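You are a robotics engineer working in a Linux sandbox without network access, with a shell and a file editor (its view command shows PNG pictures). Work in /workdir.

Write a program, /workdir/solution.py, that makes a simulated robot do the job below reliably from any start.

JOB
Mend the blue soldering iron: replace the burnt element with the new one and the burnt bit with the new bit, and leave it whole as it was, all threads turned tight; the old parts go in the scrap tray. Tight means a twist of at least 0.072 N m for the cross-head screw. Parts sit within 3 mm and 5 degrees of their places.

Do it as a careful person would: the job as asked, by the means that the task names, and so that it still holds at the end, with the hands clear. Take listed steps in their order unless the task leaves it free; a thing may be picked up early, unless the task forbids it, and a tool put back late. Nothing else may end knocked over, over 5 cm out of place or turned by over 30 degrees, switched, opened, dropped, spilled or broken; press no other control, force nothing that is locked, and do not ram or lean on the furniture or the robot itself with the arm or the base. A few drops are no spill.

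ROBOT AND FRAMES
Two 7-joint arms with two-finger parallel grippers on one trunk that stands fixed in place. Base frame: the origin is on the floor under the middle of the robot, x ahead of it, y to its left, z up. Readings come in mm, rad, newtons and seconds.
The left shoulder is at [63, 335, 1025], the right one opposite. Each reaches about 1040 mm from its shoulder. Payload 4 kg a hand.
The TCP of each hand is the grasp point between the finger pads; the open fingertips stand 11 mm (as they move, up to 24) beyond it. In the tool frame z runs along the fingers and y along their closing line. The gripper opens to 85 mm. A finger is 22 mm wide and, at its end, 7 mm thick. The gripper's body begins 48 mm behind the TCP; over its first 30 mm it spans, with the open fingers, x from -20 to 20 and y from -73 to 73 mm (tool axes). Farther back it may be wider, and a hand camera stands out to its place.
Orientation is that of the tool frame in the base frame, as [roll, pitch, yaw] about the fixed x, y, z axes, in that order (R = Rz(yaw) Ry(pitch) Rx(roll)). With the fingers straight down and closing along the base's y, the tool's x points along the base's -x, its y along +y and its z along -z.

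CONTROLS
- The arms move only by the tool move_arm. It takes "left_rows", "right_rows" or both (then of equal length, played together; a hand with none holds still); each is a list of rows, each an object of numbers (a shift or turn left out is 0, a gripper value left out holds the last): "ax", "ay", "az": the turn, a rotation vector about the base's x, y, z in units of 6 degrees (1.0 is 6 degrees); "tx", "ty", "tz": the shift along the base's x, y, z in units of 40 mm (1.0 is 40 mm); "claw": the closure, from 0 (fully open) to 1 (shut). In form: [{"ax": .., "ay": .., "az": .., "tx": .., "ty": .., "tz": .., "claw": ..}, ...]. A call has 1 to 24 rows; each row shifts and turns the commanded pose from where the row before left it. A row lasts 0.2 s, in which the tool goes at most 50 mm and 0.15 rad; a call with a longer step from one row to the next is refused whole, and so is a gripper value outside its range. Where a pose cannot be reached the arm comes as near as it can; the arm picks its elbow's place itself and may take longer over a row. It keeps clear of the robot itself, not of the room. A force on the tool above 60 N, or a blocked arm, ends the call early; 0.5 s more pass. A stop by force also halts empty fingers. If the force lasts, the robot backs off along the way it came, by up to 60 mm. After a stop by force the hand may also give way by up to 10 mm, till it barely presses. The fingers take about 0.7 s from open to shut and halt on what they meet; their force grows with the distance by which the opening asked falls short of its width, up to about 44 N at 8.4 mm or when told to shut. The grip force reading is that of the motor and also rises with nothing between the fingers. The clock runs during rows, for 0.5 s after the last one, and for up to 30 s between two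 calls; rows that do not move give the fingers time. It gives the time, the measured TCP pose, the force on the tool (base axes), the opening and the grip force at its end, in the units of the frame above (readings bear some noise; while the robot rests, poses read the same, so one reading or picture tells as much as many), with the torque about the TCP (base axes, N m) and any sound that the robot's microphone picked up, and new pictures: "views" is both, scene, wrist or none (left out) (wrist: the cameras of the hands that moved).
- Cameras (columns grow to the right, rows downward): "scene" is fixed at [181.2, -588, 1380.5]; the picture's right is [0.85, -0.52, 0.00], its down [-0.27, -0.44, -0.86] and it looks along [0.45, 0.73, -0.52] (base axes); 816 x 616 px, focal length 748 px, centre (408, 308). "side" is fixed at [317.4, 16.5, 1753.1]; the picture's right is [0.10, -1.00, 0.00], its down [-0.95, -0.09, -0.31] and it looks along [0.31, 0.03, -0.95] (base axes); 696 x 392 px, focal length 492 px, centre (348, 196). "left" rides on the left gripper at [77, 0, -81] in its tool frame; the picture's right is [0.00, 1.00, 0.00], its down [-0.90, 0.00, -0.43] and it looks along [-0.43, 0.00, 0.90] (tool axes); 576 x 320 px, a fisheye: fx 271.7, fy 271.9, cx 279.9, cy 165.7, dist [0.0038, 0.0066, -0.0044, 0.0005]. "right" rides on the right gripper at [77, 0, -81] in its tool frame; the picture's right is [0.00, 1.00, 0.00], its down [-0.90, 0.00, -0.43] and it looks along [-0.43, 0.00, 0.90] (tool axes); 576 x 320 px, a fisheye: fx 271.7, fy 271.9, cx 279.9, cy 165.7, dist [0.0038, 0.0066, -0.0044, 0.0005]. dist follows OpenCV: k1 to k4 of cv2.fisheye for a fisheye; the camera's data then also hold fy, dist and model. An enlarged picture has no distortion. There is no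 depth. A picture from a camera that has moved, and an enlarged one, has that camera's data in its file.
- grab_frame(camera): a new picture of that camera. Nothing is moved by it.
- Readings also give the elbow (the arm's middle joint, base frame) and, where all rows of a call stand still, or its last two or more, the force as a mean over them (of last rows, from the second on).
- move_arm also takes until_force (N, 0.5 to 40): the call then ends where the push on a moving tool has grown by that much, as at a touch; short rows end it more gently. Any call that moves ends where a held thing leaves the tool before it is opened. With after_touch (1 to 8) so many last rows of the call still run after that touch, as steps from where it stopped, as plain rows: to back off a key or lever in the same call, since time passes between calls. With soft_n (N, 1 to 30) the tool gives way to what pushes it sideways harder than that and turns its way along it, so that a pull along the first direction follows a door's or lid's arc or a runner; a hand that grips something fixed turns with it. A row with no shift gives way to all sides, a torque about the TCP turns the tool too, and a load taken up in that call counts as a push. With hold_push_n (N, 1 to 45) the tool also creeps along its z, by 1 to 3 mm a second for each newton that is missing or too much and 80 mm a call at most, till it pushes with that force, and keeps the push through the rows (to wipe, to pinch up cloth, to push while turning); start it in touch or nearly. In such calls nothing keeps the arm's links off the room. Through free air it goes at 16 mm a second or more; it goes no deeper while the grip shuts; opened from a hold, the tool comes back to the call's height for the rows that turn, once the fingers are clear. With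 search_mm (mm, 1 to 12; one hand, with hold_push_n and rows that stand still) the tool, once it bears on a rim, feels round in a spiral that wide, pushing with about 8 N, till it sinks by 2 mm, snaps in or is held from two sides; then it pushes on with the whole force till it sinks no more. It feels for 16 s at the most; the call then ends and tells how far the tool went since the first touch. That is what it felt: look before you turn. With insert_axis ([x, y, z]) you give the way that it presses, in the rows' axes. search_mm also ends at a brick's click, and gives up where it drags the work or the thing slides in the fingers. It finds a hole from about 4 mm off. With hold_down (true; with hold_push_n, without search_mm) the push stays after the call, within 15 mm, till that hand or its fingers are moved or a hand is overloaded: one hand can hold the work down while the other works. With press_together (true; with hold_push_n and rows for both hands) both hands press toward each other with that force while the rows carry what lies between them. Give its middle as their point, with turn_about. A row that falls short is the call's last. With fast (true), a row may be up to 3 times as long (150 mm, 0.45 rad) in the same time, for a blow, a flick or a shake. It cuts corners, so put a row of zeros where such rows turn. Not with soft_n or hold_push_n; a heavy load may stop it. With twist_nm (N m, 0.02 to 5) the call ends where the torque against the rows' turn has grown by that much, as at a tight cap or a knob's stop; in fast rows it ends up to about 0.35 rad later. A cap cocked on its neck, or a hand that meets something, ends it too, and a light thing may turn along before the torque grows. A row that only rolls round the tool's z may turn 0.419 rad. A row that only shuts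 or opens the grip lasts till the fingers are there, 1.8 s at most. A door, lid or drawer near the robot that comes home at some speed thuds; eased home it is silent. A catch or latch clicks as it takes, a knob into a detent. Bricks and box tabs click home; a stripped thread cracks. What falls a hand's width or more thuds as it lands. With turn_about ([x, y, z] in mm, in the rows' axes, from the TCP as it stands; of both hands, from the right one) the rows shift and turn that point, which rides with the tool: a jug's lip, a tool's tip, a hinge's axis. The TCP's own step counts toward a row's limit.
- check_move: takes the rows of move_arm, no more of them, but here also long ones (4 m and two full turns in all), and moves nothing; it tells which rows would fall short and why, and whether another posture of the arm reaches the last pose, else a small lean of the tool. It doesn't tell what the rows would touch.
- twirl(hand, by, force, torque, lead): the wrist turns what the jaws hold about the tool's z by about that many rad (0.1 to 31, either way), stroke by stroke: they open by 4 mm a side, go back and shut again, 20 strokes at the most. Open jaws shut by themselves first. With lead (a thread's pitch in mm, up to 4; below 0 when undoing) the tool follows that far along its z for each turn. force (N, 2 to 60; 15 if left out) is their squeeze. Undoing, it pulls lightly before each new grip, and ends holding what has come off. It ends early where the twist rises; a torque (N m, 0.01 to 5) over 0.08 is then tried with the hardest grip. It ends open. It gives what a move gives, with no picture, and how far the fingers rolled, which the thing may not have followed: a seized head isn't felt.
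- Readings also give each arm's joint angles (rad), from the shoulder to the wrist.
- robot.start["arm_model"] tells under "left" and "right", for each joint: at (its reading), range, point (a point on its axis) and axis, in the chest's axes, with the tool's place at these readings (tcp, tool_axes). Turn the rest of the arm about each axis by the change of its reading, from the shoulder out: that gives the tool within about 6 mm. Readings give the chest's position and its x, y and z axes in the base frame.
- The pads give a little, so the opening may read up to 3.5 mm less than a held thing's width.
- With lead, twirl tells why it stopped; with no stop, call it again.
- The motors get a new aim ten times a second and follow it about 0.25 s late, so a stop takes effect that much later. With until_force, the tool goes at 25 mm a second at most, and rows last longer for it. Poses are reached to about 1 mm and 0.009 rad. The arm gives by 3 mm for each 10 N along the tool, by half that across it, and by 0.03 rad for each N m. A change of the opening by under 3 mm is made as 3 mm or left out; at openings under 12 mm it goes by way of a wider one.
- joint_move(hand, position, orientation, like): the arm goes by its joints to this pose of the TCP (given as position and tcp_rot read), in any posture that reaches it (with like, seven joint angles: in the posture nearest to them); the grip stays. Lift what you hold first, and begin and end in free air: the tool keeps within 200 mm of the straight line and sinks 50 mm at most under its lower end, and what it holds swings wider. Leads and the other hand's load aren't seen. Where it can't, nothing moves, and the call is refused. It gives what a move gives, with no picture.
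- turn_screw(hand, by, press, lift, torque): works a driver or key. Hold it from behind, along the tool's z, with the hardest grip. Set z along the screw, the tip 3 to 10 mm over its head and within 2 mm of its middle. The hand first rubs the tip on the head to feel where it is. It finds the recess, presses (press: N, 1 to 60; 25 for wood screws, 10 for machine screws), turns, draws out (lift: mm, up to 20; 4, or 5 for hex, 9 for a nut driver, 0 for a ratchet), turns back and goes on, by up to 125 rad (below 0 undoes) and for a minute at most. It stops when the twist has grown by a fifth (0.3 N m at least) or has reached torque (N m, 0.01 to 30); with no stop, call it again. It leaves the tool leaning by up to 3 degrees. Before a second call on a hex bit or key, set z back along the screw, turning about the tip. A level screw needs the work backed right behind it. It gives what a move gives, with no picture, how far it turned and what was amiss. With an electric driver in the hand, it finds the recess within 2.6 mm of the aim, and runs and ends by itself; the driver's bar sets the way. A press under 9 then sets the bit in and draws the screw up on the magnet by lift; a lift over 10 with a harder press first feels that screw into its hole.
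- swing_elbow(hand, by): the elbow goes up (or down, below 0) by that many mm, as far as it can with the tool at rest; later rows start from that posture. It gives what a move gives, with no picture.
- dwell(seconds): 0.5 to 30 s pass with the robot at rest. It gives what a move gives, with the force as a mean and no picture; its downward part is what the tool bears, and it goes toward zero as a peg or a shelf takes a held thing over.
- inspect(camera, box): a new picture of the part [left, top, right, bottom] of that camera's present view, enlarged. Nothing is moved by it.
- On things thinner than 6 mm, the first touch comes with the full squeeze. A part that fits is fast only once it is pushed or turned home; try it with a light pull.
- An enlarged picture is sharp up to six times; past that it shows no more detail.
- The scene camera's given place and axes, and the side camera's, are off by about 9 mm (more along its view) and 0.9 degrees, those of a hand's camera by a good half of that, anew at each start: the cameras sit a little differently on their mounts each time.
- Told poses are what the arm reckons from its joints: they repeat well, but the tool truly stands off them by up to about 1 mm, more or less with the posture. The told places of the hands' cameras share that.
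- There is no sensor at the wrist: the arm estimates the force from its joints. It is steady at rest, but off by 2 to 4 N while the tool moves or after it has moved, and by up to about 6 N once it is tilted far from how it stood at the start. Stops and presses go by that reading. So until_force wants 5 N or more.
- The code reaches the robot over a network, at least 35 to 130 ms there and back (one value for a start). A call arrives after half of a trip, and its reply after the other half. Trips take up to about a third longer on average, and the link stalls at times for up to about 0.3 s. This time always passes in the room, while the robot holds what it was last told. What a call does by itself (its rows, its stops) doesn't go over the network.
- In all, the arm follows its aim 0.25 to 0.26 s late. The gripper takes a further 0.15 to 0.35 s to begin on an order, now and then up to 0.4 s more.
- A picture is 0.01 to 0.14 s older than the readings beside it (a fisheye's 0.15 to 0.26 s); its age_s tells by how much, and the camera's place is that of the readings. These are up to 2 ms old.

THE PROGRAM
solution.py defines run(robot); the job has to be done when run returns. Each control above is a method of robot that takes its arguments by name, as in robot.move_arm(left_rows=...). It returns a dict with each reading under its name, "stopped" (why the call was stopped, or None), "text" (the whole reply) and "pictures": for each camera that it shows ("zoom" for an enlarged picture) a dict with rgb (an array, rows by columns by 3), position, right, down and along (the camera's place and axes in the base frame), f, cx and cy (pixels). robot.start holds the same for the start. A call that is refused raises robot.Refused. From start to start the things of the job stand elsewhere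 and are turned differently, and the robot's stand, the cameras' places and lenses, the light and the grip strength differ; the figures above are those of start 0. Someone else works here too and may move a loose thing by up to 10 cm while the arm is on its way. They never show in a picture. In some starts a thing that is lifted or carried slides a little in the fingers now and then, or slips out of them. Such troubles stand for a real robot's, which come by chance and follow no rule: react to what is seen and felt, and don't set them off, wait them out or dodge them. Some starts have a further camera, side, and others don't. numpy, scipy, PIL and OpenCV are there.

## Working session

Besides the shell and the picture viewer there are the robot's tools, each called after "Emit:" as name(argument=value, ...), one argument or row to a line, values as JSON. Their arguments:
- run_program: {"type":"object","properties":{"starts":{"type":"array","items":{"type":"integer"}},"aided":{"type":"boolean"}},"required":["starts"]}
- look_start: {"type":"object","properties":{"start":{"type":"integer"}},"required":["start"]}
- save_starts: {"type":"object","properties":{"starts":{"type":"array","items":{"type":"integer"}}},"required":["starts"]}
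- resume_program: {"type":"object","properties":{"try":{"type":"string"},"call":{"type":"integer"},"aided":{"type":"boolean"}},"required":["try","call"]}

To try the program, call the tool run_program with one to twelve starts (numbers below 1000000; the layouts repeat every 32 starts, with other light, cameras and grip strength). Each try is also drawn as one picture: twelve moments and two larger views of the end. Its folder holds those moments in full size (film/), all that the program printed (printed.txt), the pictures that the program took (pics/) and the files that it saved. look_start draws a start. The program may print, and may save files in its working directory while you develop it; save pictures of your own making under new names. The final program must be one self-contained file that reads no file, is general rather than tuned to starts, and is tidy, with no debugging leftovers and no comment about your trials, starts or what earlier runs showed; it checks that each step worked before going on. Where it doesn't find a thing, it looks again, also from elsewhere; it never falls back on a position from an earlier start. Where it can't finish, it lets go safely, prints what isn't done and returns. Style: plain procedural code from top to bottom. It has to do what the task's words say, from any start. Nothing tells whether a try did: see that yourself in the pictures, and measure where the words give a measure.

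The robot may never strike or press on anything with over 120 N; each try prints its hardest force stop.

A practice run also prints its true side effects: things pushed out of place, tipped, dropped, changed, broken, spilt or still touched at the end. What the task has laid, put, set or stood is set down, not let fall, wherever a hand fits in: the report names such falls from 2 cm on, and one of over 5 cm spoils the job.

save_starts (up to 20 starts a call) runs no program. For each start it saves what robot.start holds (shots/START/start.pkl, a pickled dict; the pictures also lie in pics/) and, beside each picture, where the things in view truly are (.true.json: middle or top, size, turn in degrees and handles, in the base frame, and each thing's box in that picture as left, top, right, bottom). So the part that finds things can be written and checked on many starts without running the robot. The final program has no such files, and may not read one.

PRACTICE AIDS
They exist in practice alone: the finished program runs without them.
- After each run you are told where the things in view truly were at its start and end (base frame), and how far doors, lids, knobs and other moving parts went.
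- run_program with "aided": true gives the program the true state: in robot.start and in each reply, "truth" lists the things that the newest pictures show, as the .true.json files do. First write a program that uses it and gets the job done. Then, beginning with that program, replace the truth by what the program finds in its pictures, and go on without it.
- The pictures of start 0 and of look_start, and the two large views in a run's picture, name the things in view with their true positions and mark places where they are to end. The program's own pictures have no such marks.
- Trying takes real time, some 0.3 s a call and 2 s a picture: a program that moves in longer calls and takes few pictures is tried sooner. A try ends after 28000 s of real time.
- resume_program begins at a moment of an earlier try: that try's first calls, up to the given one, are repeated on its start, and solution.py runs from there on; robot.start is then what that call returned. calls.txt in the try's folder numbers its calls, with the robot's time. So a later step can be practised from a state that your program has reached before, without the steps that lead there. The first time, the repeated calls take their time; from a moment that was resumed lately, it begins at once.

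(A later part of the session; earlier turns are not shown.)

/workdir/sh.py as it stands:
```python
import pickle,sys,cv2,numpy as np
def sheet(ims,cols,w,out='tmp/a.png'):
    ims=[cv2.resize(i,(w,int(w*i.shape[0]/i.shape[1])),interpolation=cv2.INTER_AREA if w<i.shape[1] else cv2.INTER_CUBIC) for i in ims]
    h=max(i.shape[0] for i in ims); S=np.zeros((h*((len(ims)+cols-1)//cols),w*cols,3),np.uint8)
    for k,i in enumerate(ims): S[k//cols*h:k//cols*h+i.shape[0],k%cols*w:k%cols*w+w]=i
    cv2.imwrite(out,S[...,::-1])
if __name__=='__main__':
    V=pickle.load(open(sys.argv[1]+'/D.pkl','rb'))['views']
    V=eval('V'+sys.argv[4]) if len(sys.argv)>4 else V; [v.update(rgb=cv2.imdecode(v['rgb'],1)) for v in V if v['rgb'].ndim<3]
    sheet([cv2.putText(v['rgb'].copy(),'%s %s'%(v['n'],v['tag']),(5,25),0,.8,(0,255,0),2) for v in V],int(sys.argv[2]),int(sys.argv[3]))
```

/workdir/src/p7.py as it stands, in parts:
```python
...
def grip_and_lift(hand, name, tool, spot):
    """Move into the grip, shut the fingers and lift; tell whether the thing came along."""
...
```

```bash
cd /workdir && cat src/p6.py src/p7.py
```

```text
# ---------------------------------------------------------------- finding the things

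SCREWS = {"first screw": 180, "second screw": 300, "third screw": 60}       # their bearings on the iron
# Feet of the parts in their hosts' frames; the iron's origin is the middle of the flange's top.
ELEMENT_SEAT, BIT_SEAT, SPARE_BIT_SEAT = (0, 0, -12.5), (0, 0, 64), (45, 0, 6)
TIGHT, LOOSE = -9.5, -4.5
WORK_AREA = (620, 0), (215, 520)
OVERVIEWS = ((600, 250, 1100, 170, 5), (500, 230, 1080, 170, 30), (470, 70, 1120, 180, 25), (580, 330, 1080, 90, 25),
             (560, 260, 1090, 20, 0))


def upright(point):
    return np.array(point, float), np.eye(3)


def screw_seat(name, height):
    return upright(22 * heading(SCREWS[name]) + height * UP)


def put_on(name, host, seat):
    things[name], hosts[name] = join(things[host], seat), host


def group(name):
    """The names of a thing's host and of all that sits on it, the host first."""
    host = hosts.get(name, name)
    return [host] + [guest for guest in things if hosts.get(guest) == host]


def parts_of(names):
    return [(kind_of(name), things[name]) for name in names]


def move_group(names, frame):
    things.update(zip(names, [own for _, own in carried(parts_of(names), frame)]))


def overviews(hand, askew=0):
    views = []
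    park(other_hand(hand))
    for x, y, z, side, tilt in OVERVIEWS:
        begin_route(hand, [[(np.array([x, y * SIDE[hand], z], float), tool_axes(side * SIDE[hand] + askew, tilt))]], width(hand))
        views.append(snap(hand, (120, 0, 440, 320)))
    park(hand)
    return views


def survey():
    """Calibrate both cameras and find all the things of the job."""
    views, heights = [], []
    for hand in HANDS:
        own = overviews(hand)
        pad_views = [snap(hand, (130, 180, 430, 320))]
        set_fingers(hand, 8)
        pad_views.append(snap(hand, (230, 180, 330, 280)))
        set_fingers(hand, 85)
        heights.append(calibrate(hand, own, pad_views))
        views += own
    state["bench"] = np.mean(heights)
    guests = {"iron": {"old element": upright(ELEMENT_SEAT), "old bit": upright(BIT_SEAT),
                       **{name: screw_seat(name, TIGHT) for name in SCREWS}},
              "spares": {"new bit": upright(SPARE_BIT_SEAT)}}
    for name in ("iron", "tray", "rack", "spares", "driver", "new element"):
        parts = [(kind_of(name), upright((0, 0, 0)))] + [(kind_of(guest), seat) for guest, seat in guests.get(name, {}).items()]
        frame, quality = search(views, parts, *WORK_AREA)
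        if quality < 0.5:
            views += overviews("left", 25) + overviews("right", 25)
            frame, quality = search(views, parts, *WORK_AREA)
        if quality < 0.45:
            raise Failed("the %s was not found" % name)
        things[name] = frame
        for guest, seat in guests.get(name, {}).items():
            put_on(guest, name, seat)


def sight(hand, name, rise=0):
    """Measure where a thing's host stands now; gives the view if it was seen. On the iron it looks so high up."""
    names = group(name)
    parts, shape = parts_of(names), SHAPES[kind_of(names[0])]
    middle = place(parts[0][1], shape["spot"])
    if names[0] == "iron":
        view = look(hand, middle + (10 + rise / 2) * UP, 45 + 0.6 * rise)
        frame, quality = refine([view], parts, (2, 2, 2, 0, 0, 0.7))
    else:
        view = look(hand, middle, shape["size"] + 70)
        lean = 2 * (parts[0][1][1][2, 2] < 0.9)
        near = refine([view], parts, (2, 2, 2, lean, lean, 10 if "profile" in shape else 2))
        far = search([view], parts, middle[:2], (110, 110))
        frame, quality = far if far[1] > near[1] + 0.05 else near
        if shape is SHAPES["element"] and quality > 0.45:
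            frame = refine([view], carried(parts, frame), (0, 0, 0, 0, 0, 30))[0]
        if shape is SHAPES["tray"] and frame[1][:, 0] @ parts[0][1][1][:, 0] < 0:
            frame = spun(frame, 180)
    if quality > 0.45:
        move_group(names, frame)
    return view if quality > 0.45 else None


def seen_at(view, name):
    """Whether a part is seen where it should sit on its host; its pose is brought up to date."""
    frame, quality = refine([view], parts_of([name]), (0.4, 0.4, 1.5, 0.7, 0.7, 2 if kind_of(name) == "element" else 0))
    if quality > 0.27:
        things[name] = frame
    return quality > 0.27


def confirm(hand, name, rise=0):
    """Look for a thing where it should be, also from higher up, else search the bench; tell whether it was there."""
    for attempt in range(3):
        if attempt:
            shift_by(hand, 30 * UP - 15 * pose(hand)[1][:, 2], step=10, until_force=10)
        view = sight(hand, name, rise)
        if view and (name not in hosts or seen_at(view, name)):
            return True
    lost = name if view else group(name)[0]
    if lost == "iron":
        raise Failed("the iron is not seen")
    hunt(lost, things[lost][0])
    return False


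def look_over(spot, height):
    """Two views of a spot on the bench, from different sides."""
    hand, target, views = HANDS[bool(spot[1] < 0)], np.array([*spot, state["bench"]]), []
    park(other_hand(hand))
    for sides in (range(100, 180, 20), range(200, 280, 20)):
        routes = [[backed((target, tool_axes(side, 25)), height + more)] for side in sides for more in (0, 60, 130)]
        with contextlib.suppress(NoWay):
            begin_route(hand, routes, width(hand), extra=np.tile([0, 1, 2], len(sides)))
            if hand not in held and width(hand) < 80:
                set_fingers(hand, 85)
            views.append(look(hand, target, 200))
    return views


def hunt(name, place_lost):
    """Look for a thing on the bench, first around the place where it was lost, then farther off."""
    hosts.pop(name, None)
    names, shape = group(name), SHAPES[kind_of(name)]
    last_known = {each: things.pop(each) for each in names if each in things}
    parts = [(kind_of(each), last_known.get(each, upright(place_lost))) for each in names]
    twins = [place(frame, shape["spot"]) for each, frame in things.items() if kind_of(each) == kind_of(name)]
    height, stride = (170, 130) if shape["grain"] < 3 else (270, 190)
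    spots = itertools.product(*[np.arange(middle - half + 50, middle + half, stride) for middle, half in zip(*WORK_AREA)])
    for spot in [place_lost[:2]] + sorted(spots, key=lambda spot: np.linalg.norm(spot - place_lost[:2])):
        views = look_over(spot, height)
        frame, quality = search(views, parts, spot, (stride, stride), twins) if views else (None, 0)
        if quality > 0.5:
            things.update(zip(names, [own for _, own in carried(parts, frame)]))
            park(views[0]["hand"])
            return
    things.update(last_known)
    raise Failed("the %s was not found again" % name)


# ---------------------------------------------------------------- taking, carrying and setting down

# Grips as (tilt of the tool against the part's axis, height on the part, where that point lies in the tool frame).
GRIPS = {
    ("screw", "standing"): [(74, 11.5, (-11.7, 0, 22.1)), (66, 11.5, (-11.4, 0, 23.6))],
    ("screw", "lying"): [(90, 11.5, (-11, 0, 21.5))],
    ("bit", "standing"): [(75, 39, (0, 0, 18)), (62, 41, (0, 0, 18))],
    ("bit", "lying"): [(90, 39, (0, 0, 21.5))],
    ("element", "standing"): [(tilt, 32, (0, 0, 15)) for tilt in (70, 58)] + [(80, 65, (0, 0, 15))],
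    ("element", "lying"): [(75, 32, (0, 0, 15)), (88, 55, (0, 0, 15))],
    ("driver", "lying"): [(90, 86, (0, 0, 13))],
}
OPENING = {"screw": 17, "bit": 22, "element": 40, "driver": 42}
DEEPEST = {"screw": 9.5, "bit": 23, "element": 11, "driver": 0}      # how far a part goes into a hole


def grip_pose(frame, toward, tilt, height, spot):
    """The tool's pose for a grip on a round part, with the wrist in the direction toward."""
    axes = frame[1] @ tool_axes(bearing(toward @ frame[1]), tilt)
    return place(frame, (0, 0, height)) - axes @ spot, axes


def stands(frame):
    return frame[1][2, 2] > 0.7


def on_iron(frame):
    off = frame[0] - things["iron"][0]
    return np.linalg.norm(off[:2]) < 30 and off[2] > -20


def rise_of(frame):
    """How far over the flange there is something to see, if the work is on the iron."""
    return max((frame[0] - things["iron"][0])[2], 0)


def clear_of_tube(name, frame, tool):
    """A screw on the iron can be reached only from the outside."""
    if kind_of(name) != "screw" or not on_iron(frame):
        return True
    return unit((frame[0] - things["iron"][0])[:2]) @ unit(-tool[1][:2, 2]) > np.cos(np.radians(21))


def ways_to_take(name, grip):
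    """Directions for the wrist, and for each the route into the grip and up."""
    frame = things[name]
    towards = [heading(side) for side in range(0, 360, 10)] if stands(frame) else [UP]
    tools = [(toward, grip_pose(frame, toward, *grip)) for toward in towards]
    tools = [(toward, tool) for toward, tool in tools if clear_of_tube(name, frame, tool)]
    return [toward for toward, _ in tools], [[backed(tool, 55), tool, shifted(tool, 30 * UP)] for _, tool in tools]


def ways_to_set(name, grasp, goals):
    """Numbers and spins of the goals, and for each the route: look-out, before, above, at the goal and away."""
    kind, choices, routes = kind_of(name), [], []
    for number, goal in enumerate(goals):
        spins = range(0, 360, 60 if kind == "element" else 10) if stands(goal) else [bearing(UP @ goal[1]) - bearing(-grasp[1][2])]
        for spin in spins:
            tool = join(spun(goal, spin), invert(grasp))
            if clear_of_tube(name, goal, tool):
                above = shifted(tool, (DEEPEST[kind] + 14 if stands(goal) else 100) * UP)
                before = look_out = shifted(above, -70 * stands(goal) * unit(tool[1][:, 2] * (1, 1, 0)))
                if on_iron(goal):
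                    look_out = things["iron"][0] - tool[1] @ (-10, 55 * (kind == "element"), 125), tool[1]
                choices.append((number, spin))
                routes.append([look_out, before, above, tool, backed(tool, 55)])
    return choices, routes


def choose_grip(name, goals, hands):
    """The hand and the grip that do best both for taking the thing and for setting it at one of the goals."""
    kind, rated = kind_of(name), []
    for hand in hands:
        for rank, grip in enumerate(GRIPS[kind, "standing" if stands(things[name]) else "lying"]):
            routes = ways_to_take(name, grip)[1]
            cost = rate_routes(hand, routes, OPENING[kind], [name])[0].min() + 0.4 * rank
            if goals and cost < 15:
                grasp = join(invert(routes[0][1]), things[name])
                cost += rate_routes(hand, ways_to_set(name, grasp, goals)[1], OPENING[kind], [name])[0].min()
            rated.append((cost, hand, grip))
    return min(rated, key=lambda each: each[0])[1:]


def see_grasp(hand, view=None, spread=(1.5, 0.3, 1.5, 0.3, 2, 0.3)):
    """Measure how the held thing lies between the fingers; spread is in the tool's axes. Tell whether it was seen."""
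    name, grasp = held[hand]
    shape = SHAPES[kind_of(name)]
    view = view or look(hand, place(join(pose(hand), grasp), shape["spot"]), shape["size"] + 15)
    tool = pose(hand)
    parts = [("pivot", join(tool, upright((0, 0, 16)))), (kind_of(name), join(tool, grasp))]
    near, far = refine([view], parts, spread), refine([view], parts, 2.5 * np.array(spread))
    frame, quality = far if far[1] > near[1] + 0.08 else near
    if quality > 0.3:
        held[hand] = name, join(invert(tool), carried(parts, frame)[1][1])
    return quality > 0.3


def back_off(hand, kind, distance):
    set_fingers(hand, OPENING[kind])
    move_to(hand, backed(pose(hand), distance), step=15)


def grip_and_lift(hand, name, tool, spot):
    """Move into the grip, shut the fingers and lift; tell whether the thing came along."""
    kind = kind_of(name)
    if move_to(hand, backed(tool, 30)) or move_to(hand, backed(tool, 3), step=5, until_force=8):
        return False
    settle(hand, spot, place(tool, spot), 0.7, 3)
    set_fingers(hand, 0)
    if abs(width(hand) - THICKNESS[kind]) > 0.35 * THICKNESS[kind]:
        return False
    frame, host = things.pop(name), hosts.pop(name, None)
    state["taken from"] = frame
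    sideways = (place(tool, spot) - place(pose(hand), spot)) @ tool[1][:, 1]
    held[hand] = name, shifted(join(invert(pose(hand)), frame), -sideways * Y)
    if shift_by(hand, (DEEPEST[kind] + 12) * UP, step=4, until_force=15 if kind == "screw" else 40):
        del held[hand]
        things[name] = frame
        hosts.update({name: host} if host else {})
        back_off(hand, kind, 55)
        raise Failed("the %s does not come off" % name)
    return True


def take(name, goals=(), hands=HANDS):
    """Find a thing, grip it and lift it clear; gives the hand."""
    kind = kind_of(name)
    if name not in things:
        hunt(name, np.array([*WORK_AREA[0], state["bench"]]))
    for _ in range(6):
        hand, grip = choose_grip(name, goals, hands)
        park(other_hand(hand))
        set_fingers(hand, OPENING[kind])
        towards, routes = ways_to_take(name, grip)
        best = begin_route(hand, routes, OPENING[kind], [name])
        if not confirm(hand, name, rise_of(things[name])):
            continue
        tool, planned = grip_pose(things[name], towards[best], *grip), routes[best][1]
        if close(tool, planned, 10, 7):
            if grip_and_lift(hand, name, tool, grip[2]):
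                return hand
            back_off(hand, kind, 55)
    raise Failed("the %s could not be taken" % name)


def lower_into(hand, goal, depth):
    """Put the held part's foot into a hole of that depth, trying a little to each side if it lands on the rim."""
    foot, axes = held[hand][1][0], pose(hand)[1]
    forward, across = unit(axes[:, 2] * (1, 1, 0)), axes[:, 1]
    for off in (0, 1.3 * forward, -1.3 * forward, 1.3 * across, -1.3 * across):
        mouth = goal[0] + depth * UP + off
        for height in (8, 5):
            shift_by(hand, mouth + height * UP - place(pose(hand), foot))
        settle(hand, foot, mouth + 2.5 * UP, 0.6, 3)
        shift_by(hand, -(depth + 6) * UP, step=2, until_force=6)
        short = (place(pose(hand), foot) - goal[0])[2]
        if 1 < short < depth - 3:
            shift_by(hand, -(short + 4) * UP, step=2, until_force=12, soft_n=3)
            short = (place(pose(hand), foot) - goal[0])[2]
        if short < 2.4:
            return True
        shift_by(hand, (depth - short + 10) * UP, step=4)
    return False


def deliver(hand, host, seats, depth=0):
    """Set the held thing on one of the seats, given in the host's frame, and let go; depth is that of a seat's hole."""
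    name = held[hand][0]
    kind = kind_of(name)
    for _ in range(6):
        goals = [join(things[host], seat) if host else seat for seat in seats]
        choices, routes = ways_to_set(name, held[hand][1], goals)
        best = begin_route(hand, routes, width(hand))
        (number, spin), (_, before, _, planned, _) = choices[best], routes[best]
        if host and not confirm(hand, host, rise_of(goals[number])):
            continue
        see_grasp(hand)
        goal = spun(join(things[host], seats[number]) if host else seats[number], spin)
        tool = join(goal, invert(held[hand][1]))
        if not close(tool, planned, 10, 2.5):
            continue
        if depth:
            move_to(hand, before)
            done = not move_to(hand, shifted(tool, (DEEPEST[kind] + 14) * UP), until_force=10) and lower_into(hand, goal, depth)
        else:
            move_to(hand, shifted(tool, 15 * UP), until_force=10)
            shift_by(hand, -35 * UP, step=3, until_force=6)
            done = (pose(hand)[0] - tool[0])[2] < 6
        if done:
            del held[hand]
            things[name] = goal
            hosts.update({name: host} if depth else {})
            back_off(hand, kind, 55 if depth else 90)
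            return
        shift_by(hand, 15 * UP)
    raise Failed("the %s could not be set down" % name)
```

```bash
cd /workdir && cat src/p8.py src/p9.py src/dev.py
```

```text
# ---------------------------------------------------------------- the driver

STROKE_RISE = 0.6       # of a screw in one stroke of 270 degrees


def driver_grip(hand, frame):
    """The right hand takes the driver across its collar, the left one from behind."""
    if hand == "right":
        return grip_pose(frame, UP, *GRIPS["driver", "lying"][0])
    return join(spun(frame, bearing(UP @ frame[1])), upright((0, 0, 43)))


def pass_driver(giver):
    """Hand the driver over to the other hand; if that fails, the giver keeps it."""
    taker, meeting = other_hand(giver), (np.array([450, 30, state["bench"] + 220]), tool_axes(90, 88))
    park(taker)
    set_fingers(taker, 60)
    begin_route(giver, [[driver_grip(giver, meeting)]], width(giver))
    see_grasp(giver, spread=(2, 0.5, 2, 0.5, 2, 0.5))
    frame = join(pose(giver), held[giver][1])
    begin_route(taker, [[backed(driver_grip(taker, frame), 75)]], 60)
    found, quality = refine([look(taker, place(frame, (0, 0, 70)), 90)], [("driver", frame)], (2, 2, 2, 0.7, 0.7, 0))
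    frame = found if quality > 0.3 else frame
    tool = driver_grip(taker, frame)
    stopped = move_to(taker, tool, step=8, until_force=10)
    settle(taker, (0, 0, 0), tool[0], 0.8, 2)
    set_fingers(taker, 60 if stopped else 0)
    check_grip(giver)
    if not 20 < width(taker) < 38:
        set_fingers(taker, 60)
        move_to(taker, backed(tool, 75))
        return
    held[taker] = "driver", join(invert(pose(taker)), frame)
    del held[giver]
    set_fingers(giver, 60)
    move_to(giver, backed(pose(giver), 75))
    check_grip(taker)


def driver_tip():
    return place(held["left"][1], (0, 0, 204))


def spin_driver(axis, degrees, rise=0, **how):
    """Turn the driver about its tip, rising by so much meanwhile; tell whether that was stopped."""
    calls = 1 if how.get("fast") else 3
    count = int(abs(degrees) / 13) + 1
    rows = [row(axis * rise / count / calls, axis * np.radians(degrees) / count / calls)] * count + [row()] * 2
    return any(play("left", rows, turn_about=(pose("left")[1] @ driver_tip()).tolist(), **how) for _ in range(calls))


def take_stations(name, way):
    """The right hand goes to watch a screw from the side, the left one holds the driver high over it.

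    The driver leans toward the shoulder as far as the arm's reach asks for. Gives the tool's axes for the work.
    """
    head, iron = place(join(things["iron"], screw_seat(name, LOOSE)), (0, 0, 19)), things["iron"][0]
    sides = [bearing(head - iron) + s * a for s in (-1, 1) for a in range(60, 121, 10)]
    watches = [[(head + 5 * UP - tool_axes(side, 78) @ (15, 0, 90), tool_axes(side, 78))] for side in sides]
    side = sides[begin_route("right", watches, width("right"))]
    inward = bearing(chain("left", reading("left", "joint angles")[None])[2][0, 1] - head)
    options, routes = [], []
    for lean, aside in [(0, 0), *itertools.product((2.5, 5, 7, 9, 11), (-25, 0, 25))]:
        hinge = heading(inward + 90 + aside)
        leant = about(hinge, lean)
        if np.linalg.norm((head + 80 * leant @ UP - iron)[:2]) < 15.5:
            continue
        for roll in side + np.add.outer((90, 270), (-25, 0, 25)).ravel():
            turns = [leant @ tool_axes(roll + way * quarter, 0) for quarter in (0, 90, 180, 270)]
            stations = [(95, about(hinge, 9) @ turns[0])] + [(15, axes) for axes in turns]
            routes.append([(head + height * UP - axes @ driver_tip(), axes) for height, axes in stations])
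            options.append((0.04 * lean ** 2, turns[0]))
    return options[begin_route("left", routes, width("left"), extra=np.array([cost for cost, _ in options]))][1]


def watch(name, iron_seen, spread=(2.5, 0.05, 3, 0.02, 1.5, 0)):
    """See the driver's tip and the screw from the side; gives how high the screw stands over its tight place.

    iron_seen is where the right hand sees the iron; it ties that hand's view to the left hand's.
    """
    seat = join(things["iron"], screw_seat(name, TIGHT))
    for _ in range(3):
        view = look("right", place(things[name], (0, 0, 32)), 48)
        view["tool"] = shifted(view["tool"], things["iron"][0] - iron_seen)
        expected = np.r_[seat[0][:2], things[name][0][2]], seat[1]
        frame, quality = refine([view], [("screw", expected)], (0.6, 0.6, 1, 1.5, 1.5, 0))
        if see_grasp("left", view, spread) and quality > 0.27:
            things[name] = frame
            return (frame[0] - seat[0])[2]
        spread = 1.5 * np.array(spread)
    raise Failed("the %s or the driver's tip is not seen" % name)


def driver_sits_well():
    position, axes = held["left"][1]
    grip = position + 43 * axes[:, 2]
    return abs(grip[0]) < 6 and -12 < grip[2] < 16 and axes[2, 2] > np.cos(np.radians(4))


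def aim_driver(name, axes, way):
    """Bring the driver's tip over a screw and measure both from several sides; gives where the right hand sees the iron."""
    axis = -axes[:, 2]
    sight("left", "iron")
    move_to("left", (place(things[name], (0, 0, 19)) + 18 * axis - axes @ driver_tip(), axes), step=8, until_force=10)
    seen, quality = refine([look("right", things["iron"][0] + 10 * UP, 48)], parts_of(group("iron")), (2, 2, 2, 0, 0, 0.3))
    if quality < 0.4 or not sight("left", "iron"):
        raise Failed("the iron is not seen")
    watch(name, seen[0])
    shift_by("left", place(things[name], (0, 0, 19)) + 12 * axis - place(pose("left"), driver_tip()))
    first = things["iron"]
    spin_driver(axis, 180 * way, fast=True)
    if sight("left", "iron"):       # the camera's errors cancel between opposite sides
        move_group(group("iron"), ((first[0] + things["iron"][0]) / 2, first[1]))
    watch(name, seen[0])
    spin_driver(axis, -90 * way, fast=True)
    watch(name, seen[0], (0.05, 1, 0.05, 0.5, 0.02, 0))
    spin_driver(axis, -90 * way, fast=True)
    return seen[0]


def stroke(name, axis, way, **how):
    """One turn of the driver through 270 degrees; gives the twist against it, if that stopped it."""
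    head, start = place(things[name], (0, 0, 19)), pose("left")[1]
    shift_by("left", head + 5 * axis - place(pose("left"), driver_tip()))
    settle("left", driver_tip(), head + 2 * axis, 0.8, 3)
    play("left", [row(-4.5 * axis)] * 2 + [row()])
    stopped = spin_driver(axis, 270 * way, STROKE_RISE * way, **how)
    twist = -way * reading("left", "moment") @ axis if stopped else 0
    turned = (way * np.degrees(turn_between(start, pose("left")[1]) @ axis) + 30) % 360 - 30
    shift_by("left", 16 * axis)
    spin_driver(axis, -way * (turned if stopped else 270), fast=True)
    return twist


def drive(name, way):
    """Undo (way 1) or tighten (way -1) a screw; tell whether that is done, or the driver has to be gripped anew."""
    axes = take_stations(name, way)
    axis, high = -axes[:, 2], pose("left")
    iron_seen, twist, undone = aim_driver(name, axes, way), 0, 0
    for _ in range(25):
        height = watch(name, iron_seen)
        undone = max(height, undone + STROKE_RISE) if height > 3.7 else height      # a free screw rises no further
        done = undone > 5.4 if way > 0 else twist > 0.45 and height < 1
        if done or not driver_sits_well():
            move_to("left", high, step=10)
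            return done
        if way > 0:
            stroke(name, axis, way, fast=True)
        else:
            twist = stroke(name, axis, way, fast=bool(height > 1.2), twist_nm=0.5)
    move_to("left", high, step=10)
    raise Failed("the %s does not turn" % name)


def drive_all(way, waiting):
    """Fetch the driver, undo or tighten the screws in the list, striking them off, and put the driver back."""
    for _ in range(40):
        try:
            if not held and not waiting and "driver's place" not in state:
                return
            if not held:
                take("driver", hands=["right"])
                state.setdefault("driver's place", shifted(state["taken from"], 6 * UP))
            elif "right" in held and not waiting:
                park("left")
                deliver("right", None, [state["driver's place"]])
                del state["driver's place"]
                park("right")
            elif "right" in held:
                pass_driver("right")
            elif not waiting or not driver_sits_well():
                pass_driver("left")
            elif drive(waiting[0], way):
                del waiting[0]
        except Dropped as lost:
            hunt(*lost.args)
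    raise Failed("the work with the driver could not be finished")


# ---------------------------------------------------------------- the job

def lying(kind, across, flipped):
    """A part's pose just over the tray's floor."""
    tilt, height, _ = SHAPES[kind]["rests"][-1]
    axes = about(UP, 180 * flipped) @ about(Y, tilt)
    return np.array([0, across, 14 + height]) - axes @ (0, 0, SHAPES[kind]["profile"][-1][0] / 2), axes


def in_tray(name):
    middle = place(things[name], SHAPES[kind_of(name)]["spot"])
    return (np.abs(place(invert(things["tray"]), middle)) < (72, 52, 35)).all()


def carry(name, host, seats, depth=0):
    """Take a part to one of the seats on a host, and see that it is there."""
    for _ in range(6):
        try:
            hand = take(name, [join(things[host], seat) for seat in seats])
            deliver(hand, host, seats, depth)
            placed = confirm(hand, name, rise_of(things[name])) if depth else confirm(hand, host) and in_tray(name)
            park(hand)
        except Dropped as lost:
            hunt(*lost.args)
            placed = False
        if placed or host == "rack" or host == "tray" and in_tray(name):
            return
    raise Failed("the %s does not stay on the %s" % (name, host))


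def take_out(name, hole):
    """Move a screw from the iron to a hole of the rack; if it does not come, undo it further."""
    if state.pop("stuck", None) == name:
        drive_all(1, [name])
    try:
        carry(name, "rack", [upright((hole, 0, 12.5))], 9.5)
    except Failed:
        state["stuck"] = name if hosts.get(name) == "iron" else None
        raise


def clear_hands():
    """Set down what a hand holds, the driver at its place and a part in the tray, and move the hands away."""
    try:
        if "driver's place" in state:
            drive_all(1, [])
        for hand, (name, _) in list(held.items()):
            deliver(hand, "tray", [lying(kind_of(name), 40, flipped) for flipped in (0, 1)])
    except (Failed, state["robot"].Refused):
        for hand in list(held):
            name, grasp = held.pop(hand)
            shift_by(hand, (state["bench"] - pose(hand)[0][2]) * UP, step=5, until_force=6)
            things[name] = join(pose(hand), grasp)
            back_off(hand, kind_of(name), 60)
    for hand in HANDS:
        with contextlib.suppress(Failed):
            park(hand)


def steps():
    yield "finding the things", survey, ()
    yield "scrapping the burnt bit", carry, ("old bit", "tray", [lying("bit", -30, flipped) for flipped in (0, 1)])
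    yield "undoing the screws", drive_all, (1, list(SCREWS))
    for name, hole in zip(SCREWS, (-60, -30, 0)):
        yield "taking out the " + name, take_out, (name, hole)
    yield "scrapping the burnt element", carry, ("old element", "tray", [lying("element", 14, flipped) for flipped in (0, 1)])
    yield "fitting the new element", carry, ("new element", "iron", [upright(ELEMENT_SEAT)], 10.5)
    for name in reversed(SCREWS):
        yield "putting in the " + name, carry, (name, "iron", [screw_seat(name, LOOSE)], 4.5)
    yield "tightening the screws", drive_all, (-1, list(SCREWS))
    yield "fitting the new bit", carry, ("new bit", "iron", [upright(BIT_SEAT)], 22.5)


def attempt(title, step, args):
    """Do a step, with up to three tries; tell whether it worked."""
    for _ in range(3):
        try:
            step(*args)
            return True
        except (Failed, state["robot"].Refused) as trouble:
            print("Trouble in %s: %s" % (title, trouble))
            clear_hands()
    return False


def run(robot):
    state.update(robot=robot, now=robot.start, arms=robot.start["arm_model"], bench=745.0, mounts=dict.fromkeys(HANDS, MOUNT))
    plan = list(steps())
    for number, step in enumerate(plan):
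        if not attempt(*step):
            print("Not done: " + "; ".join(title for title, _, _ in plan[number:]) + ".")
            return
    print("The iron is mended.")


# ================= development only
import pickle
np.set_printoptions(precision=2, suppress=True, linewidth=200)
TRUE = {}
LOG = []
MOVES = []
_call = call
def call(name, **args):
    r = _call(name, **args)
    state['calls'] = state.get('calls', 0) + 1
    seen = {}
    for t in r.get('truth') or []:
        seen.setdefault(t['name'], []).append(t)
    TRUE.update(seen)
    if 'left_position' in r and name != 'inspect': MOVES.append((state['calls'], name, r['time_s'], {k: r[k] for k in r if k.startswith(('left_', 'right_'))}))
    if r.get('stopped'): print('   STOP', state['calls'], name, r['stopped'].replace('the force on the tool changed by as much as was asked','TOUCH').split('; the commanded')[0][:130])
    extra = [l for l in r['text'].split('\n') if not l.startswith(('left_', 'right_', 'chest', 'time_s', 'stopped', 'truth', 'left joints', 'right joints')) and l.strip()]
    if extra and name not in ('inspect', 'grab_frame'): print('   TEXT', name, [e[:200] for e in extra])
    return r
_snap = snap
def snap(hand, box):
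    before = state['now']['time_s']
    v = _snap(hand, box)
    if state['now']['time_s'] == before and not state.get('warned'): print('INSPECT HAS NO READINGS'); state['warned'] = 1
    v['n'] = state['calls']; v['tag'] = state.get('tag'); v['true'] = {k: list(t) for k, t in TRUE.items()}
    v['things'] = dict(things); v['held'] = dict(held)
    LOG.append(dict(v, rgb=cv2.imencode('.jpg', v['rgb'], [cv2.IMWRITE_JPEG_QUALITY, 97, cv2.IMWRITE_JPEG_SAMPLING_FACTOR, cv2.IMWRITE_JPEG_SAMPLING_FACTOR_444])[1]))
    return v
def say(tag, h):
    print(tag, 'c', state['calls'], 't', state['now']['time_s'], h, pose(h)[0], 'F', reading(h, 'wrist_force'), 'M', reading(h, 'moment'), 'w', width(h), 'q', reading(h, 'joint angles'))
def dump():
    keys = ('hand', 'tool', 'opening', 'f', 'centre', 'rgb', 'n', 'tag', 'true', 'things', 'held')
    pickle.dump(dict(views=[{k: v[k] for k in keys} for v in LOG], true=TRUE, moves=MOVES, hosts=hosts, state={k: v for k, v in state.items() if k not in ('robot', 'now')},
                     now={k: v for k, v in state['now'].items() if k != 'pictures'}, things=things, held=held), open('D.pkl', 'wb'))
_log = open('log.txt', 'w')
def print(*a, **k):
    _log.write(' '.join(str(v) for v in a) + '\n'); _log.flush()
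def nearest(name, xy):
    return min(TRUE[name], key=lambda t: np.hypot(*(np.array(t['centre'][:2]) - xy[:2])))
def _fmt(x):
    if isinstance(x, tuple) and len(x) == 2 and isinstance(x[1], np.ndarray) and x[1].shape == (3, 3):
        return '<%s z%s>' % (np.round(x[0], 1), np.round(x[1][:, 2], 3))
    if isinstance(x, np.ndarray) and x.ndim == 2: return ''
    if isinstance(x, dict): return 'view%s' % x.get('n') if 'rgb' in x else str(x)
    if isinstance(x, (list, tuple)): return '(' + ','.join(_fmt(v) for v in x[:4]) + (',..)' if len(x) > 4 else ')')
    if isinstance(x, (float, np.floating)): return '%.2f' % x
    return str(x)
_depth = [0]
def trace(name, after=None, args=True, pre=False):
    f = globals()[name]
    def g(*a, **k):
        if pre: print(' ' * _depth[0] + '>' + name, _fmt(a) if args else '', 'c', state.get('calls'), 't', state['now']['time_s'])
        _depth[0] += 1
        try: r = f(*a, **k)
        finally: _depth[0] -= 1
        if not pre or r is not None or after: print(' ' * _depth[0] + name, _fmt(a) if args and not pre else '', '->', _fmt(r), after(r, *a, **k) if after else '')
        return r
    globals()[name] = g
FITS = []
_refine = refine
def refine(views, parts, spread):
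    r = _refine(views, parts, spread)
    if not state.get('searching') and parts[0][0] != 'pad':
        FITS.append(([v['n'] for v in views], [v['tool'] for v in views], parts, tuple(spread), r, dict(things), {h: (n, join(pose(h), g)) for h, (n, g) in held.items()}))
        print(' ' * _depth[0] + 'fit#%d' % (len(FITS) - 1), 'v', [v['n'] for v in views], [k for k, _ in parts[:2]], 'q %.2f' % r[1], 'd', (r[0][0] - parts[0][1][0]) @ parts[0][1][1], np.degrees(turn_between(parts[0][1][1], r[0][1])) @ parts[0][1][1])
    return r
_search = search
def search(*a):
    state['searching'] = True
    r = _search(*a)
    state['searching'] = False
    print(' ' * _depth[0] + 'search', a[1][0][0], _fmt(r))
    return r
_rate = rate_routes
_begin = begin_route
def begin_route(hand, routes, opening, skip=(), extra=0):
    c, p = _rate(hand, routes, opening, skip); b = int(np.argmin(c + extra))
    if c[b] > 2.5: print(' ' * _depth[0] + 'route', hand, b, 'cost %.1f' % c[b], routes[b][0][0], p[b])
    globals()['rate_routes'] = lambda *a: (c, p)
    try: return _begin(hand, routes, opening, skip, extra)
    finally: globals()['rate_routes'] = _rate
TN = {'old bit': 'burnt bit', 'old element': 'burnt element', 'driver': 'cross screwdriver'}
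def truth(name, p):
    n = 'cross-head screw' if 'screw' in name else TN.get(name, name)
    if n not in TRUE: return ''
    t = nearest(n, p); return 'TRUE %s %s tilt %s yaw %s' % (t['centre'], t.get('foot_top_z'), t.get('tilt'), t.get('yaw'))
def hf(h): return join(pose(h), held[h][1]) if h in held else None
for n in ('take', 'deliver', 'pass_driver', 'drive', 'hunt'): trace(n, pre=True, args=n != 'deliver')
trace('choose_grip', args=False)
trace('grip_and_lift', args=False, after=lambda r, h, *a: 'w %s F %s' % (width(h), reading(h, 'wrist_force')))
trace('lower_into', args=False, after=lambda r, h, g, d: 'foot-goal %s F %s %s' % (hf(h)[0] - g[0], reading(h, 'wrist_force'), truth(held[h][0], g[0])))
trace('stroke', args=False, after=lambda r, n, *a, **k: 't %s %s' % (state['now']['time_s'], truth(n, things[n][0])))
_spin = spin_driver
def spin_driver(axis, degrees, rise=0, **how):
    r = _spin(axis, degrees, rise, **how)
    if rise: print('  spun', 'tip-head', (place(pose('left'), driver_tip()) - place(things[state['screw']], (0, 0, 19))), 'F', reading('left', 'wrist_force'), 'M', reading('left', 'moment'))
    return r
_drive = drive
def drive(name, way):
    state['screw'] = name
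    return _drive(name, way)
_js = joint_step
def joint_step(hand, angles):
    r = _js(hand, angles)
    if not r: print('  JOINT STEP FAILED', hand, reading(hand, 'joint angles'), angles)
    return r
trace('take_stations', args=False, after=lambda r, *a: 'lean %.1f' % np.degrees(np.arccos(-r[2, 2])))
trace('confirm')
trace('watch', args=False, after=lambda r, *a: 'tip %s grip %s' % (driver_tip(), place(held['left'][1], (0, 0, 43))))
_dump = dump
def dump():
    _dump(); pickle.dump(FITS, open('F.pkl', 'wb'))
def traced(step):
    def g(*a):
        import traceback
        try: return step(*a)
        except Exception:
            print(traceback.format_exc()[-900:]); dump(); raise
    return g
def run(robot):
    import traceback, copy
    t0 = time.time()
    state.update(robot=robot, now=robot.start, bench=745.0, mounts=dict.fromkeys(HANDS, MOUNT), calls=0)
    first = 0
    if RESUME:
        first = RESUME[1]; s, a, b, c = pickle.load(open('/workdir/runs/%s/cp%d.pkl' % RESUME, 'rb'))
        state.update(s); things.update(a); hosts.update(b); held.update(c)
    else: state['arms'] = robot.start['arm_model']
    try:
        for k, (title, step, args) in enumerate(steps()):
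            if k < first or k in SKIP: continue
            if k > LAST: break
            pickle.dump(({k: v for k, v in state.items() if k not in ('robot', 'now')}, things, hosts, held), open('cp%d.pkl' % k, 'wb'))
            print('=== step', k, title, 'call', state['calls'], 't', state['now']['time_s'], 'real', int(time.time() - t0))
            state['tag'] = 'survey' if k == 0 else str(k)
            if not attempt(title, traced(step), args): print('GAVE UP'); break
        print('=== END call', state['calls'], 't', state['now']['time_s'], 'real', int(time.time() - t0))
        pickle.dump(({k: v for k, v in state.items() if k not in ('robot', 'now')}, things, hosts, held), open('cp%d.pkl' % k, 'wb'))
    except Exception:
        print(traceback.format_exc()[-1500:])
    dump()
```

```bash
cd /workdir && ls runs | tr '\n' ' '; echo; for f in runs/*/log.txt; do n=$(grep -c "hunt" $f); l=$(grep -c "grip_and_lift.*True" $f); if [ $l -gt 0 ]; then echo "$f lifts $l hunts $n"; fi; done; for f in runs/*/log.txt; do grep -H -B3 -A1 ">hunt" $f | cut -c1-230; done | head -120
```

```text
002_start1 004_start0 005_start0 006_start0 007_start0 008_start0 009_start0 010_start1 010_start17 010_start20 010_start27 010_start5 010_start8 011_start0 012_start0 013_start0 014_start0 015_start0 016_start0 017_start0 017_start1 017_start2 017_start3 018_start0 019_start0 020_start0 020_start1 020_start20 020_start7 021_start0 021_start1 021_start2 021_start3 022_start0 022_start1 022_start2 022_start3 023_start0 023_start1 023_start2 023_start3 024_start2 025_start0 025_start1 025_start3 025_start5 026_start3 027_start0 027_start1 027_start3 027_start5 
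runs/021_start0/log.txt lifts 1 hunts 0
runs/021_start1/log.txt lifts 1 hunts 0
runs/021_start2/log.txt lifts 1 hunts 0
runs/021_start3/log.txt lifts 1 hunts 0
runs/022_start0/log.txt lifts 2 hunts 0
runs/022_start1/log.txt lifts 2 hunts 0
runs/022_start2/log.txt lifts 2 hunts 0
runs/022_start3/log.txt lifts 2 hunts 0
runs/023_start0/log.txt lifts 2 hunts 0
runs/023_start1/log.txt lifts 2 hunts 0
runs/023_start2/log.txt lifts 9 hunts 2
runs/023_start3/log.txt lifts 2 hunts 0
runs/025_start0/log.txt lifts 2 hunts 0
runs/025_start1/log.txt lifts 2 hunts 0
runs/025_start3/log.txt lifts 3 hunts 1
runs/025_start5/log.txt lifts 2 hunts 0
runs/027_start0/log.txt lifts 1 hunts 1
runs/027_start1/log.txt lifts 4 hunts 0
runs/027_start3/log.txt lifts 13 hunts 0
runs/027_start5/log.txt lifts 2 hunts 1
runs/023_start2/log.txt-deliver  -> <[ 741.3 -392.4  782.4] z[-0.96  0.18 -0.23]> 
runs/023_start2/log.txt-fit#118 v [476] ['tray', 'bit'] q 0.40 d [ 1.53  0.82 -0.05] [-0.    0.    0.06]
runs/023_start2/log.txt-search tray (<[ 693.1 -396.8  736.8] z[0. 0. 1.]>,0.46)
runs/023_start2/log.txt:>hunt (old element,[ 741.32 -392.44  782.43]) c 476 t 1175.4
runs/023_start2/log.txt- search element (<[ 779.5 -393.7  775.5] z[-0.93  0.16 -0.32]>,0.49)
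--
runs/023_start2/log.txt- choose_grip  -> (left,(70,32,(0,0,15))) 
runs/023_start2/log.txt- fit#119 v [496] ['element'] q 0.13 d [1.78 0.99 0.29] [ 0.   -0.   -9.44]
runs/023_start2/log.txt- search element (<[420.1 149.6 774.3] z[ 0.89 -0.29 -0.34]>,0.33)
runs/023_start2/log.txt: >hunt (new element,[526.83 129.61 738.92]) c 496 t 1247.0
runs/023_start2/log.txt-  search element (<[423.8 151.7 772.5] z[ 0.94 -0.22 -0.26]>,0.61)
runs/025_start3/log.txt-take  -> right 
runs/025_start3/log.txt->pass_driver (right) c 65 t 162.2
runs/025_start3/log.txt-   STOP 67 joint_move stopped (right hand): the held thing left the tool
runs/025_start3/log.txt:>hunt (driver,[ 465.18 -189.18  794.71]) c 67 t 166.4
runs/025_start3/log.txt- search driver (<[ 478.1 -200.3  758. ] z[ 0.62  0.78 -0.04]>,0.69)
runs/027_start0/log.txt->deliver  c 41 t 120.8
runs/027_start0/log.txt-   STOP 43 joint_move stopped (right hand): the held thing left the tool
runs/027_start0/log.txt-   TEXT joint_move ['heard: thud']
runs/027_start0/log.txt:>hunt (old bit,[546.34  67.25 962.62]) c 44 t 124.8
runs/027_start0/log.txt- search bit (<[550.5  65.7 744.3] z[-0.03  1.   -0.01]>,0.71)
runs/027_start5/log.txt-  fit#216 v [528] ['pivot', 'driver'] q 0.64 d [0.47 0.   0.09] [-0.   -0.21 -0.  ]
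runs/027_start5/log.txt- watch  -> 4.60 tip [ -9.08  -0.75 163.22] grip [-1.55 -0.42  2.39]
runs/027_start5/log.txt-   STOP 532 move_arm stopped in row 18 (left hand): the held thing left the tool
runs/027_start5/log.txt:>hunt (driver,[ 607.85   10.75 1090.49]) c 533 t 1112.6
runs/027_start5/log.txt- search driver (<[783.4 140.1 755.9] z[-0.77 -0.63 -0.02]>,0.64)
```

```bash
cd /workdir && cat lg.sh ed.py off.py vf.py t_stand.py; ls runs/027_start0; cat runs/027_start0/printed.txt | head -50
```

```text
#!/bin/bash
# lg.sh RUN FROMSTEP [TOSTEP] : compact log
awk -v a="=== step $2 " -v b="=== step ${3:-99} " 'index($0,a){p=1} index($0,b){p=0} p' /workdir/runs/$1/log.txt | grep -v "^ *fit#.*\('driver'\]\|\['screw'\]\)\|~~~\|\^^^\|^  File\|^    [a-z]*.*(.*)$\|^Traceback\|^$\|~^" | sed 's/  */ /g' | cut -c1-${W:-170}
def sub(f,a,b):
    f='/workdir/src/'+f+'.py'; s=open(f).read(); assert s.count(a)==1,(f,a,s.count(a)); open(f,'w').write(s.replace(a,b))
import pickle,os,sys
for p in ('p1','p2','p3','p4','p5','p6'):
    if os.path.exists(f'/workdir/src/{p}.py'): exec(compile(open(f'/workdir/src/{p}.py').read(),p,'exec'))
from sh import sheet
np.set_printoptions(precision=2,suppress=True,linewidth=200)
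def load(run,cal=True):
    D=pickle.load(open(f'/workdir/runs/{run}/D.pkl','rb')); V=D['views']; [v.update(rgb=cv2.imdecode(v['rgb'],1)) for v in V if v['rgb'].ndim<3]; state.clear(); state.update(D['state']); things.clear(); state['now']=D['now']
    if cal and state['mounts']['left'][0][0]==77:
        f=f'/workdir/runs/{run}/cal.pkl'
        if not os.path.exists(f):
            z=[calibrate(h,[v for v in V if v['hand']==h and v['tag']=='survey'],[v for v in V if v['hand']==h and v['tag'] in('open','shut')]) for h in HANDS]
            pickle.dump((state['mounts'],z),open(f,'wb'))
        state['mounts'],z=pickle.load(open(f,'rb')); state['bench']=np.mean(z)
    return V,D
def draw(v,parts,im=None,spacing=1.5,occl=True):
    im=v['rgb'].copy() if im is None else im
    for kind,f in parts:
        P,U,N=[a[0] for a in outline(v,kind,f[0][None],f[1][None],spacing)]
        hid=~N.any(1)
        if occl:
            if kind!='pad': hid|=behind_fingers(v,P)
            for k,g in parts: hid|=behind_part(v,P,k,g)
        for u in U[~hid]:
            if abs(u).max()<5000: cv2.circle(im,tuple(np.round(u*16).astype(int)),10,(0,255,0),-1,cv2.LINE_AA,4)
    return im
def old(run):
    out=[]
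    for e in pickle.load(open(f'/workdir/runs/{run}/D.pkl','rb'))['log']:
        p=e['pic']
        if 'along' not in p or e['hand'] not in HANDS: continue
        A=Rotation.from_matrix(np.array([p[k] for k in('right','down','along')]).T).as_matrix()
        out.append(dict(hand=e['hand'],tool=join((np.array(p['position']),A),invert(MOUNT)),opening=e['w'][e['hand']],f=p['f'],centre=np.array([p['cx'],p['cy']])-.5,rgb=p['rgb'],tag=e['tag'],truth=e['truth']))
    return out
import json,glob
def pics(run,hand,opening):
    out=[]
    for f in sorted(glob.glob(f'/workdir/runs/{run}/pics/*zoom.json')):
        p=json.load(open(f))
        A=Rotation.from_matrix(np.array([p[k] for k in('right','down','along')]).T).as_matrix()
        out.append(dict(hand=hand,tool=join((np.array(p['position']),A),invert(MOUNT)),opening=opening,f=p['f'],centre=np.array([p['cx'],p['cy']])-.5,rgb=cv2.imread(f[:-4]+'png')[...,::-1].copy(),tag=f[-13:-10]))
    return out
def load010(st):
    D=pickle.load(open(f'/workdir/runs/010_start{st}/D.pkl','rb')); V=[]; T={}
    for (tag,h),s,pics_,truth,*_ in D:
        if tag=='frame': continue
        p=list(pics_.values())[0]; A=Rotation.from_matrix(np.array([p[k] for k in('right','down','along')]).T).as_matrix()
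        V.append(dict(hand=h,tool=join((np.array(p['position']),A),invert(MOUNT)),opening=s[h][2],f=p['f'],centre=np.array([p['cx'],p['cy']])-.5,rgb=p['rgb'],tag=tag))
        for t in truth or []: T[t['name']]=[t]
    state.clear(); things.clear(); state.update(bench=745.,mounts={h:MOUNT for h in HANDS})
    f=f'/workdir/runs/010_start{st}/cal.pkl'
    if not os.path.exists(f):
        z=[calibrate(h,[v for v in V if v['hand']==h and v['tag']=='survey'],[v for v in V if v['hand']==h and v['tag'] in('open','shut')]) for h in HANDS]
        pickle.dump((state['mounts'],z),open(f,'wb'))
    state['mounts'],z=pickle.load(open(f,'rb')); state['bench']=np.mean(z)
    return [v for v in V if v['tag']=='survey'],T
def surveys():
    for st in (1,5,8,17,20,27): yield (f'010/{st}',*load010(st))
    for r in sorted(glob.glob('/workdir/runs/02*/D.pkl')):
        V,D=load(r.split('/')[-2]); V=[v for v in V if v['tag']=='survey']
        if len(V)>=8: yield r.split('/')[-2],V[:8],{**D['true'],**V[7]['true']}
def true_frames(T):
    F={}; I=np.eye(3); C=lambda n:np.array(T[n][0]['centre'],float); Yw=lambda n,a=0:about(UP,T[n][0]['yaw']+a)
    if 'burnt element' in T: F['iron']=np.r_[C('burnt element')[:2],882],I
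    if 'screw block' in T: F['rack']=C('screw block')-11*UP,Yw('screw block')
    if 'spares block' in T: F['spares']=C('spares block')-11*UP,Yw('spares block')
    if 'iron scrap' in T: F['tray']=np.r_[T['iron scrap'][0]['top'][:2],740],Yw('iron scrap',90)
    if 'cross screwdriver' in T: R=Yw('cross screwdriver')@about(Y,91.8); F['driver']=C('cross screwdriver')-R[:,2]*102-UP*2,R
    if 'new element' in T and T['new element'][0]['tilt']==0: F['new element']=C('new element')-49*UP,Yw('new element',-30)
    return F
# usage: vf.py run cols width fitnumbers...   draws fits
exec(open('/workdir/off.py').read())
run=sys.argv[1]; V,D=load(run,False); F=pickle.load(open(f'runs/{run}/F.pkl','rb')); N={v['n']:v for v in V}
ims=[]
for k in sys.argv[4:]:
    ns,tools,parts,spread,(fr,q),th,he=F[int(k)]
    v=dict(N[ns[0]]); v['tool']=tools[0]
    im=draw(v,[p for p in carried(parts,fr) if p[0]!='pivot'],spacing=3)
    ims.append(cv2.putText(im,'#%s q%.2f'%(k,q),(5,25),0,.8,(0,255,0),2))
sheet(ims,int(sys.argv[2]),int(sys.argv[3]),os.environ.get('OUT','tmp/a.png'))
exec(open('/workdir/off.py').read())
V,D=load('027_start0',False); things.update(D['things']); I=things['iron']
ims=[]
for v in V:
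    u=project(v,I[0]-UP*100)
    if not(60<u[0]<520 and 60<u[1]<520): continue
    d=np.linalg.norm(camera(v)[0]-I[0]+UP*100); h=int(v['f']*110/d)
    im=cv2.warpAffine(v['rgb'],np.array([[260/h,0,260-u[0]*260/h],[0,260/h,260-u[1]*260/h]]),(520,520),flags=cv2.INTER_CUBIC)
    for x in range(-60,61,20):
        for y in range(-60,61,20):
            p=(project(v,I[0]+(x,y,-142+6))-u)*260/h+260
            cv2.circle(im,tuple(int(a) for a in p),2,(255,0,0) if x==60 else (0,0,255) if y==60 else (0,255,0),-1)
    ims.append(cv2.putText(im,'%d'%v['n'],(5,25),0,.8,(0,255,0),2))
print(len(ims)); sheet(ims[:8],4,400,'tmp/a.png')
D.pkl
F.pkl
calls.txt
cp0.pkl
cp1.pkl
film
film.png
log.txt
pics
printed.txt
solution.py
```

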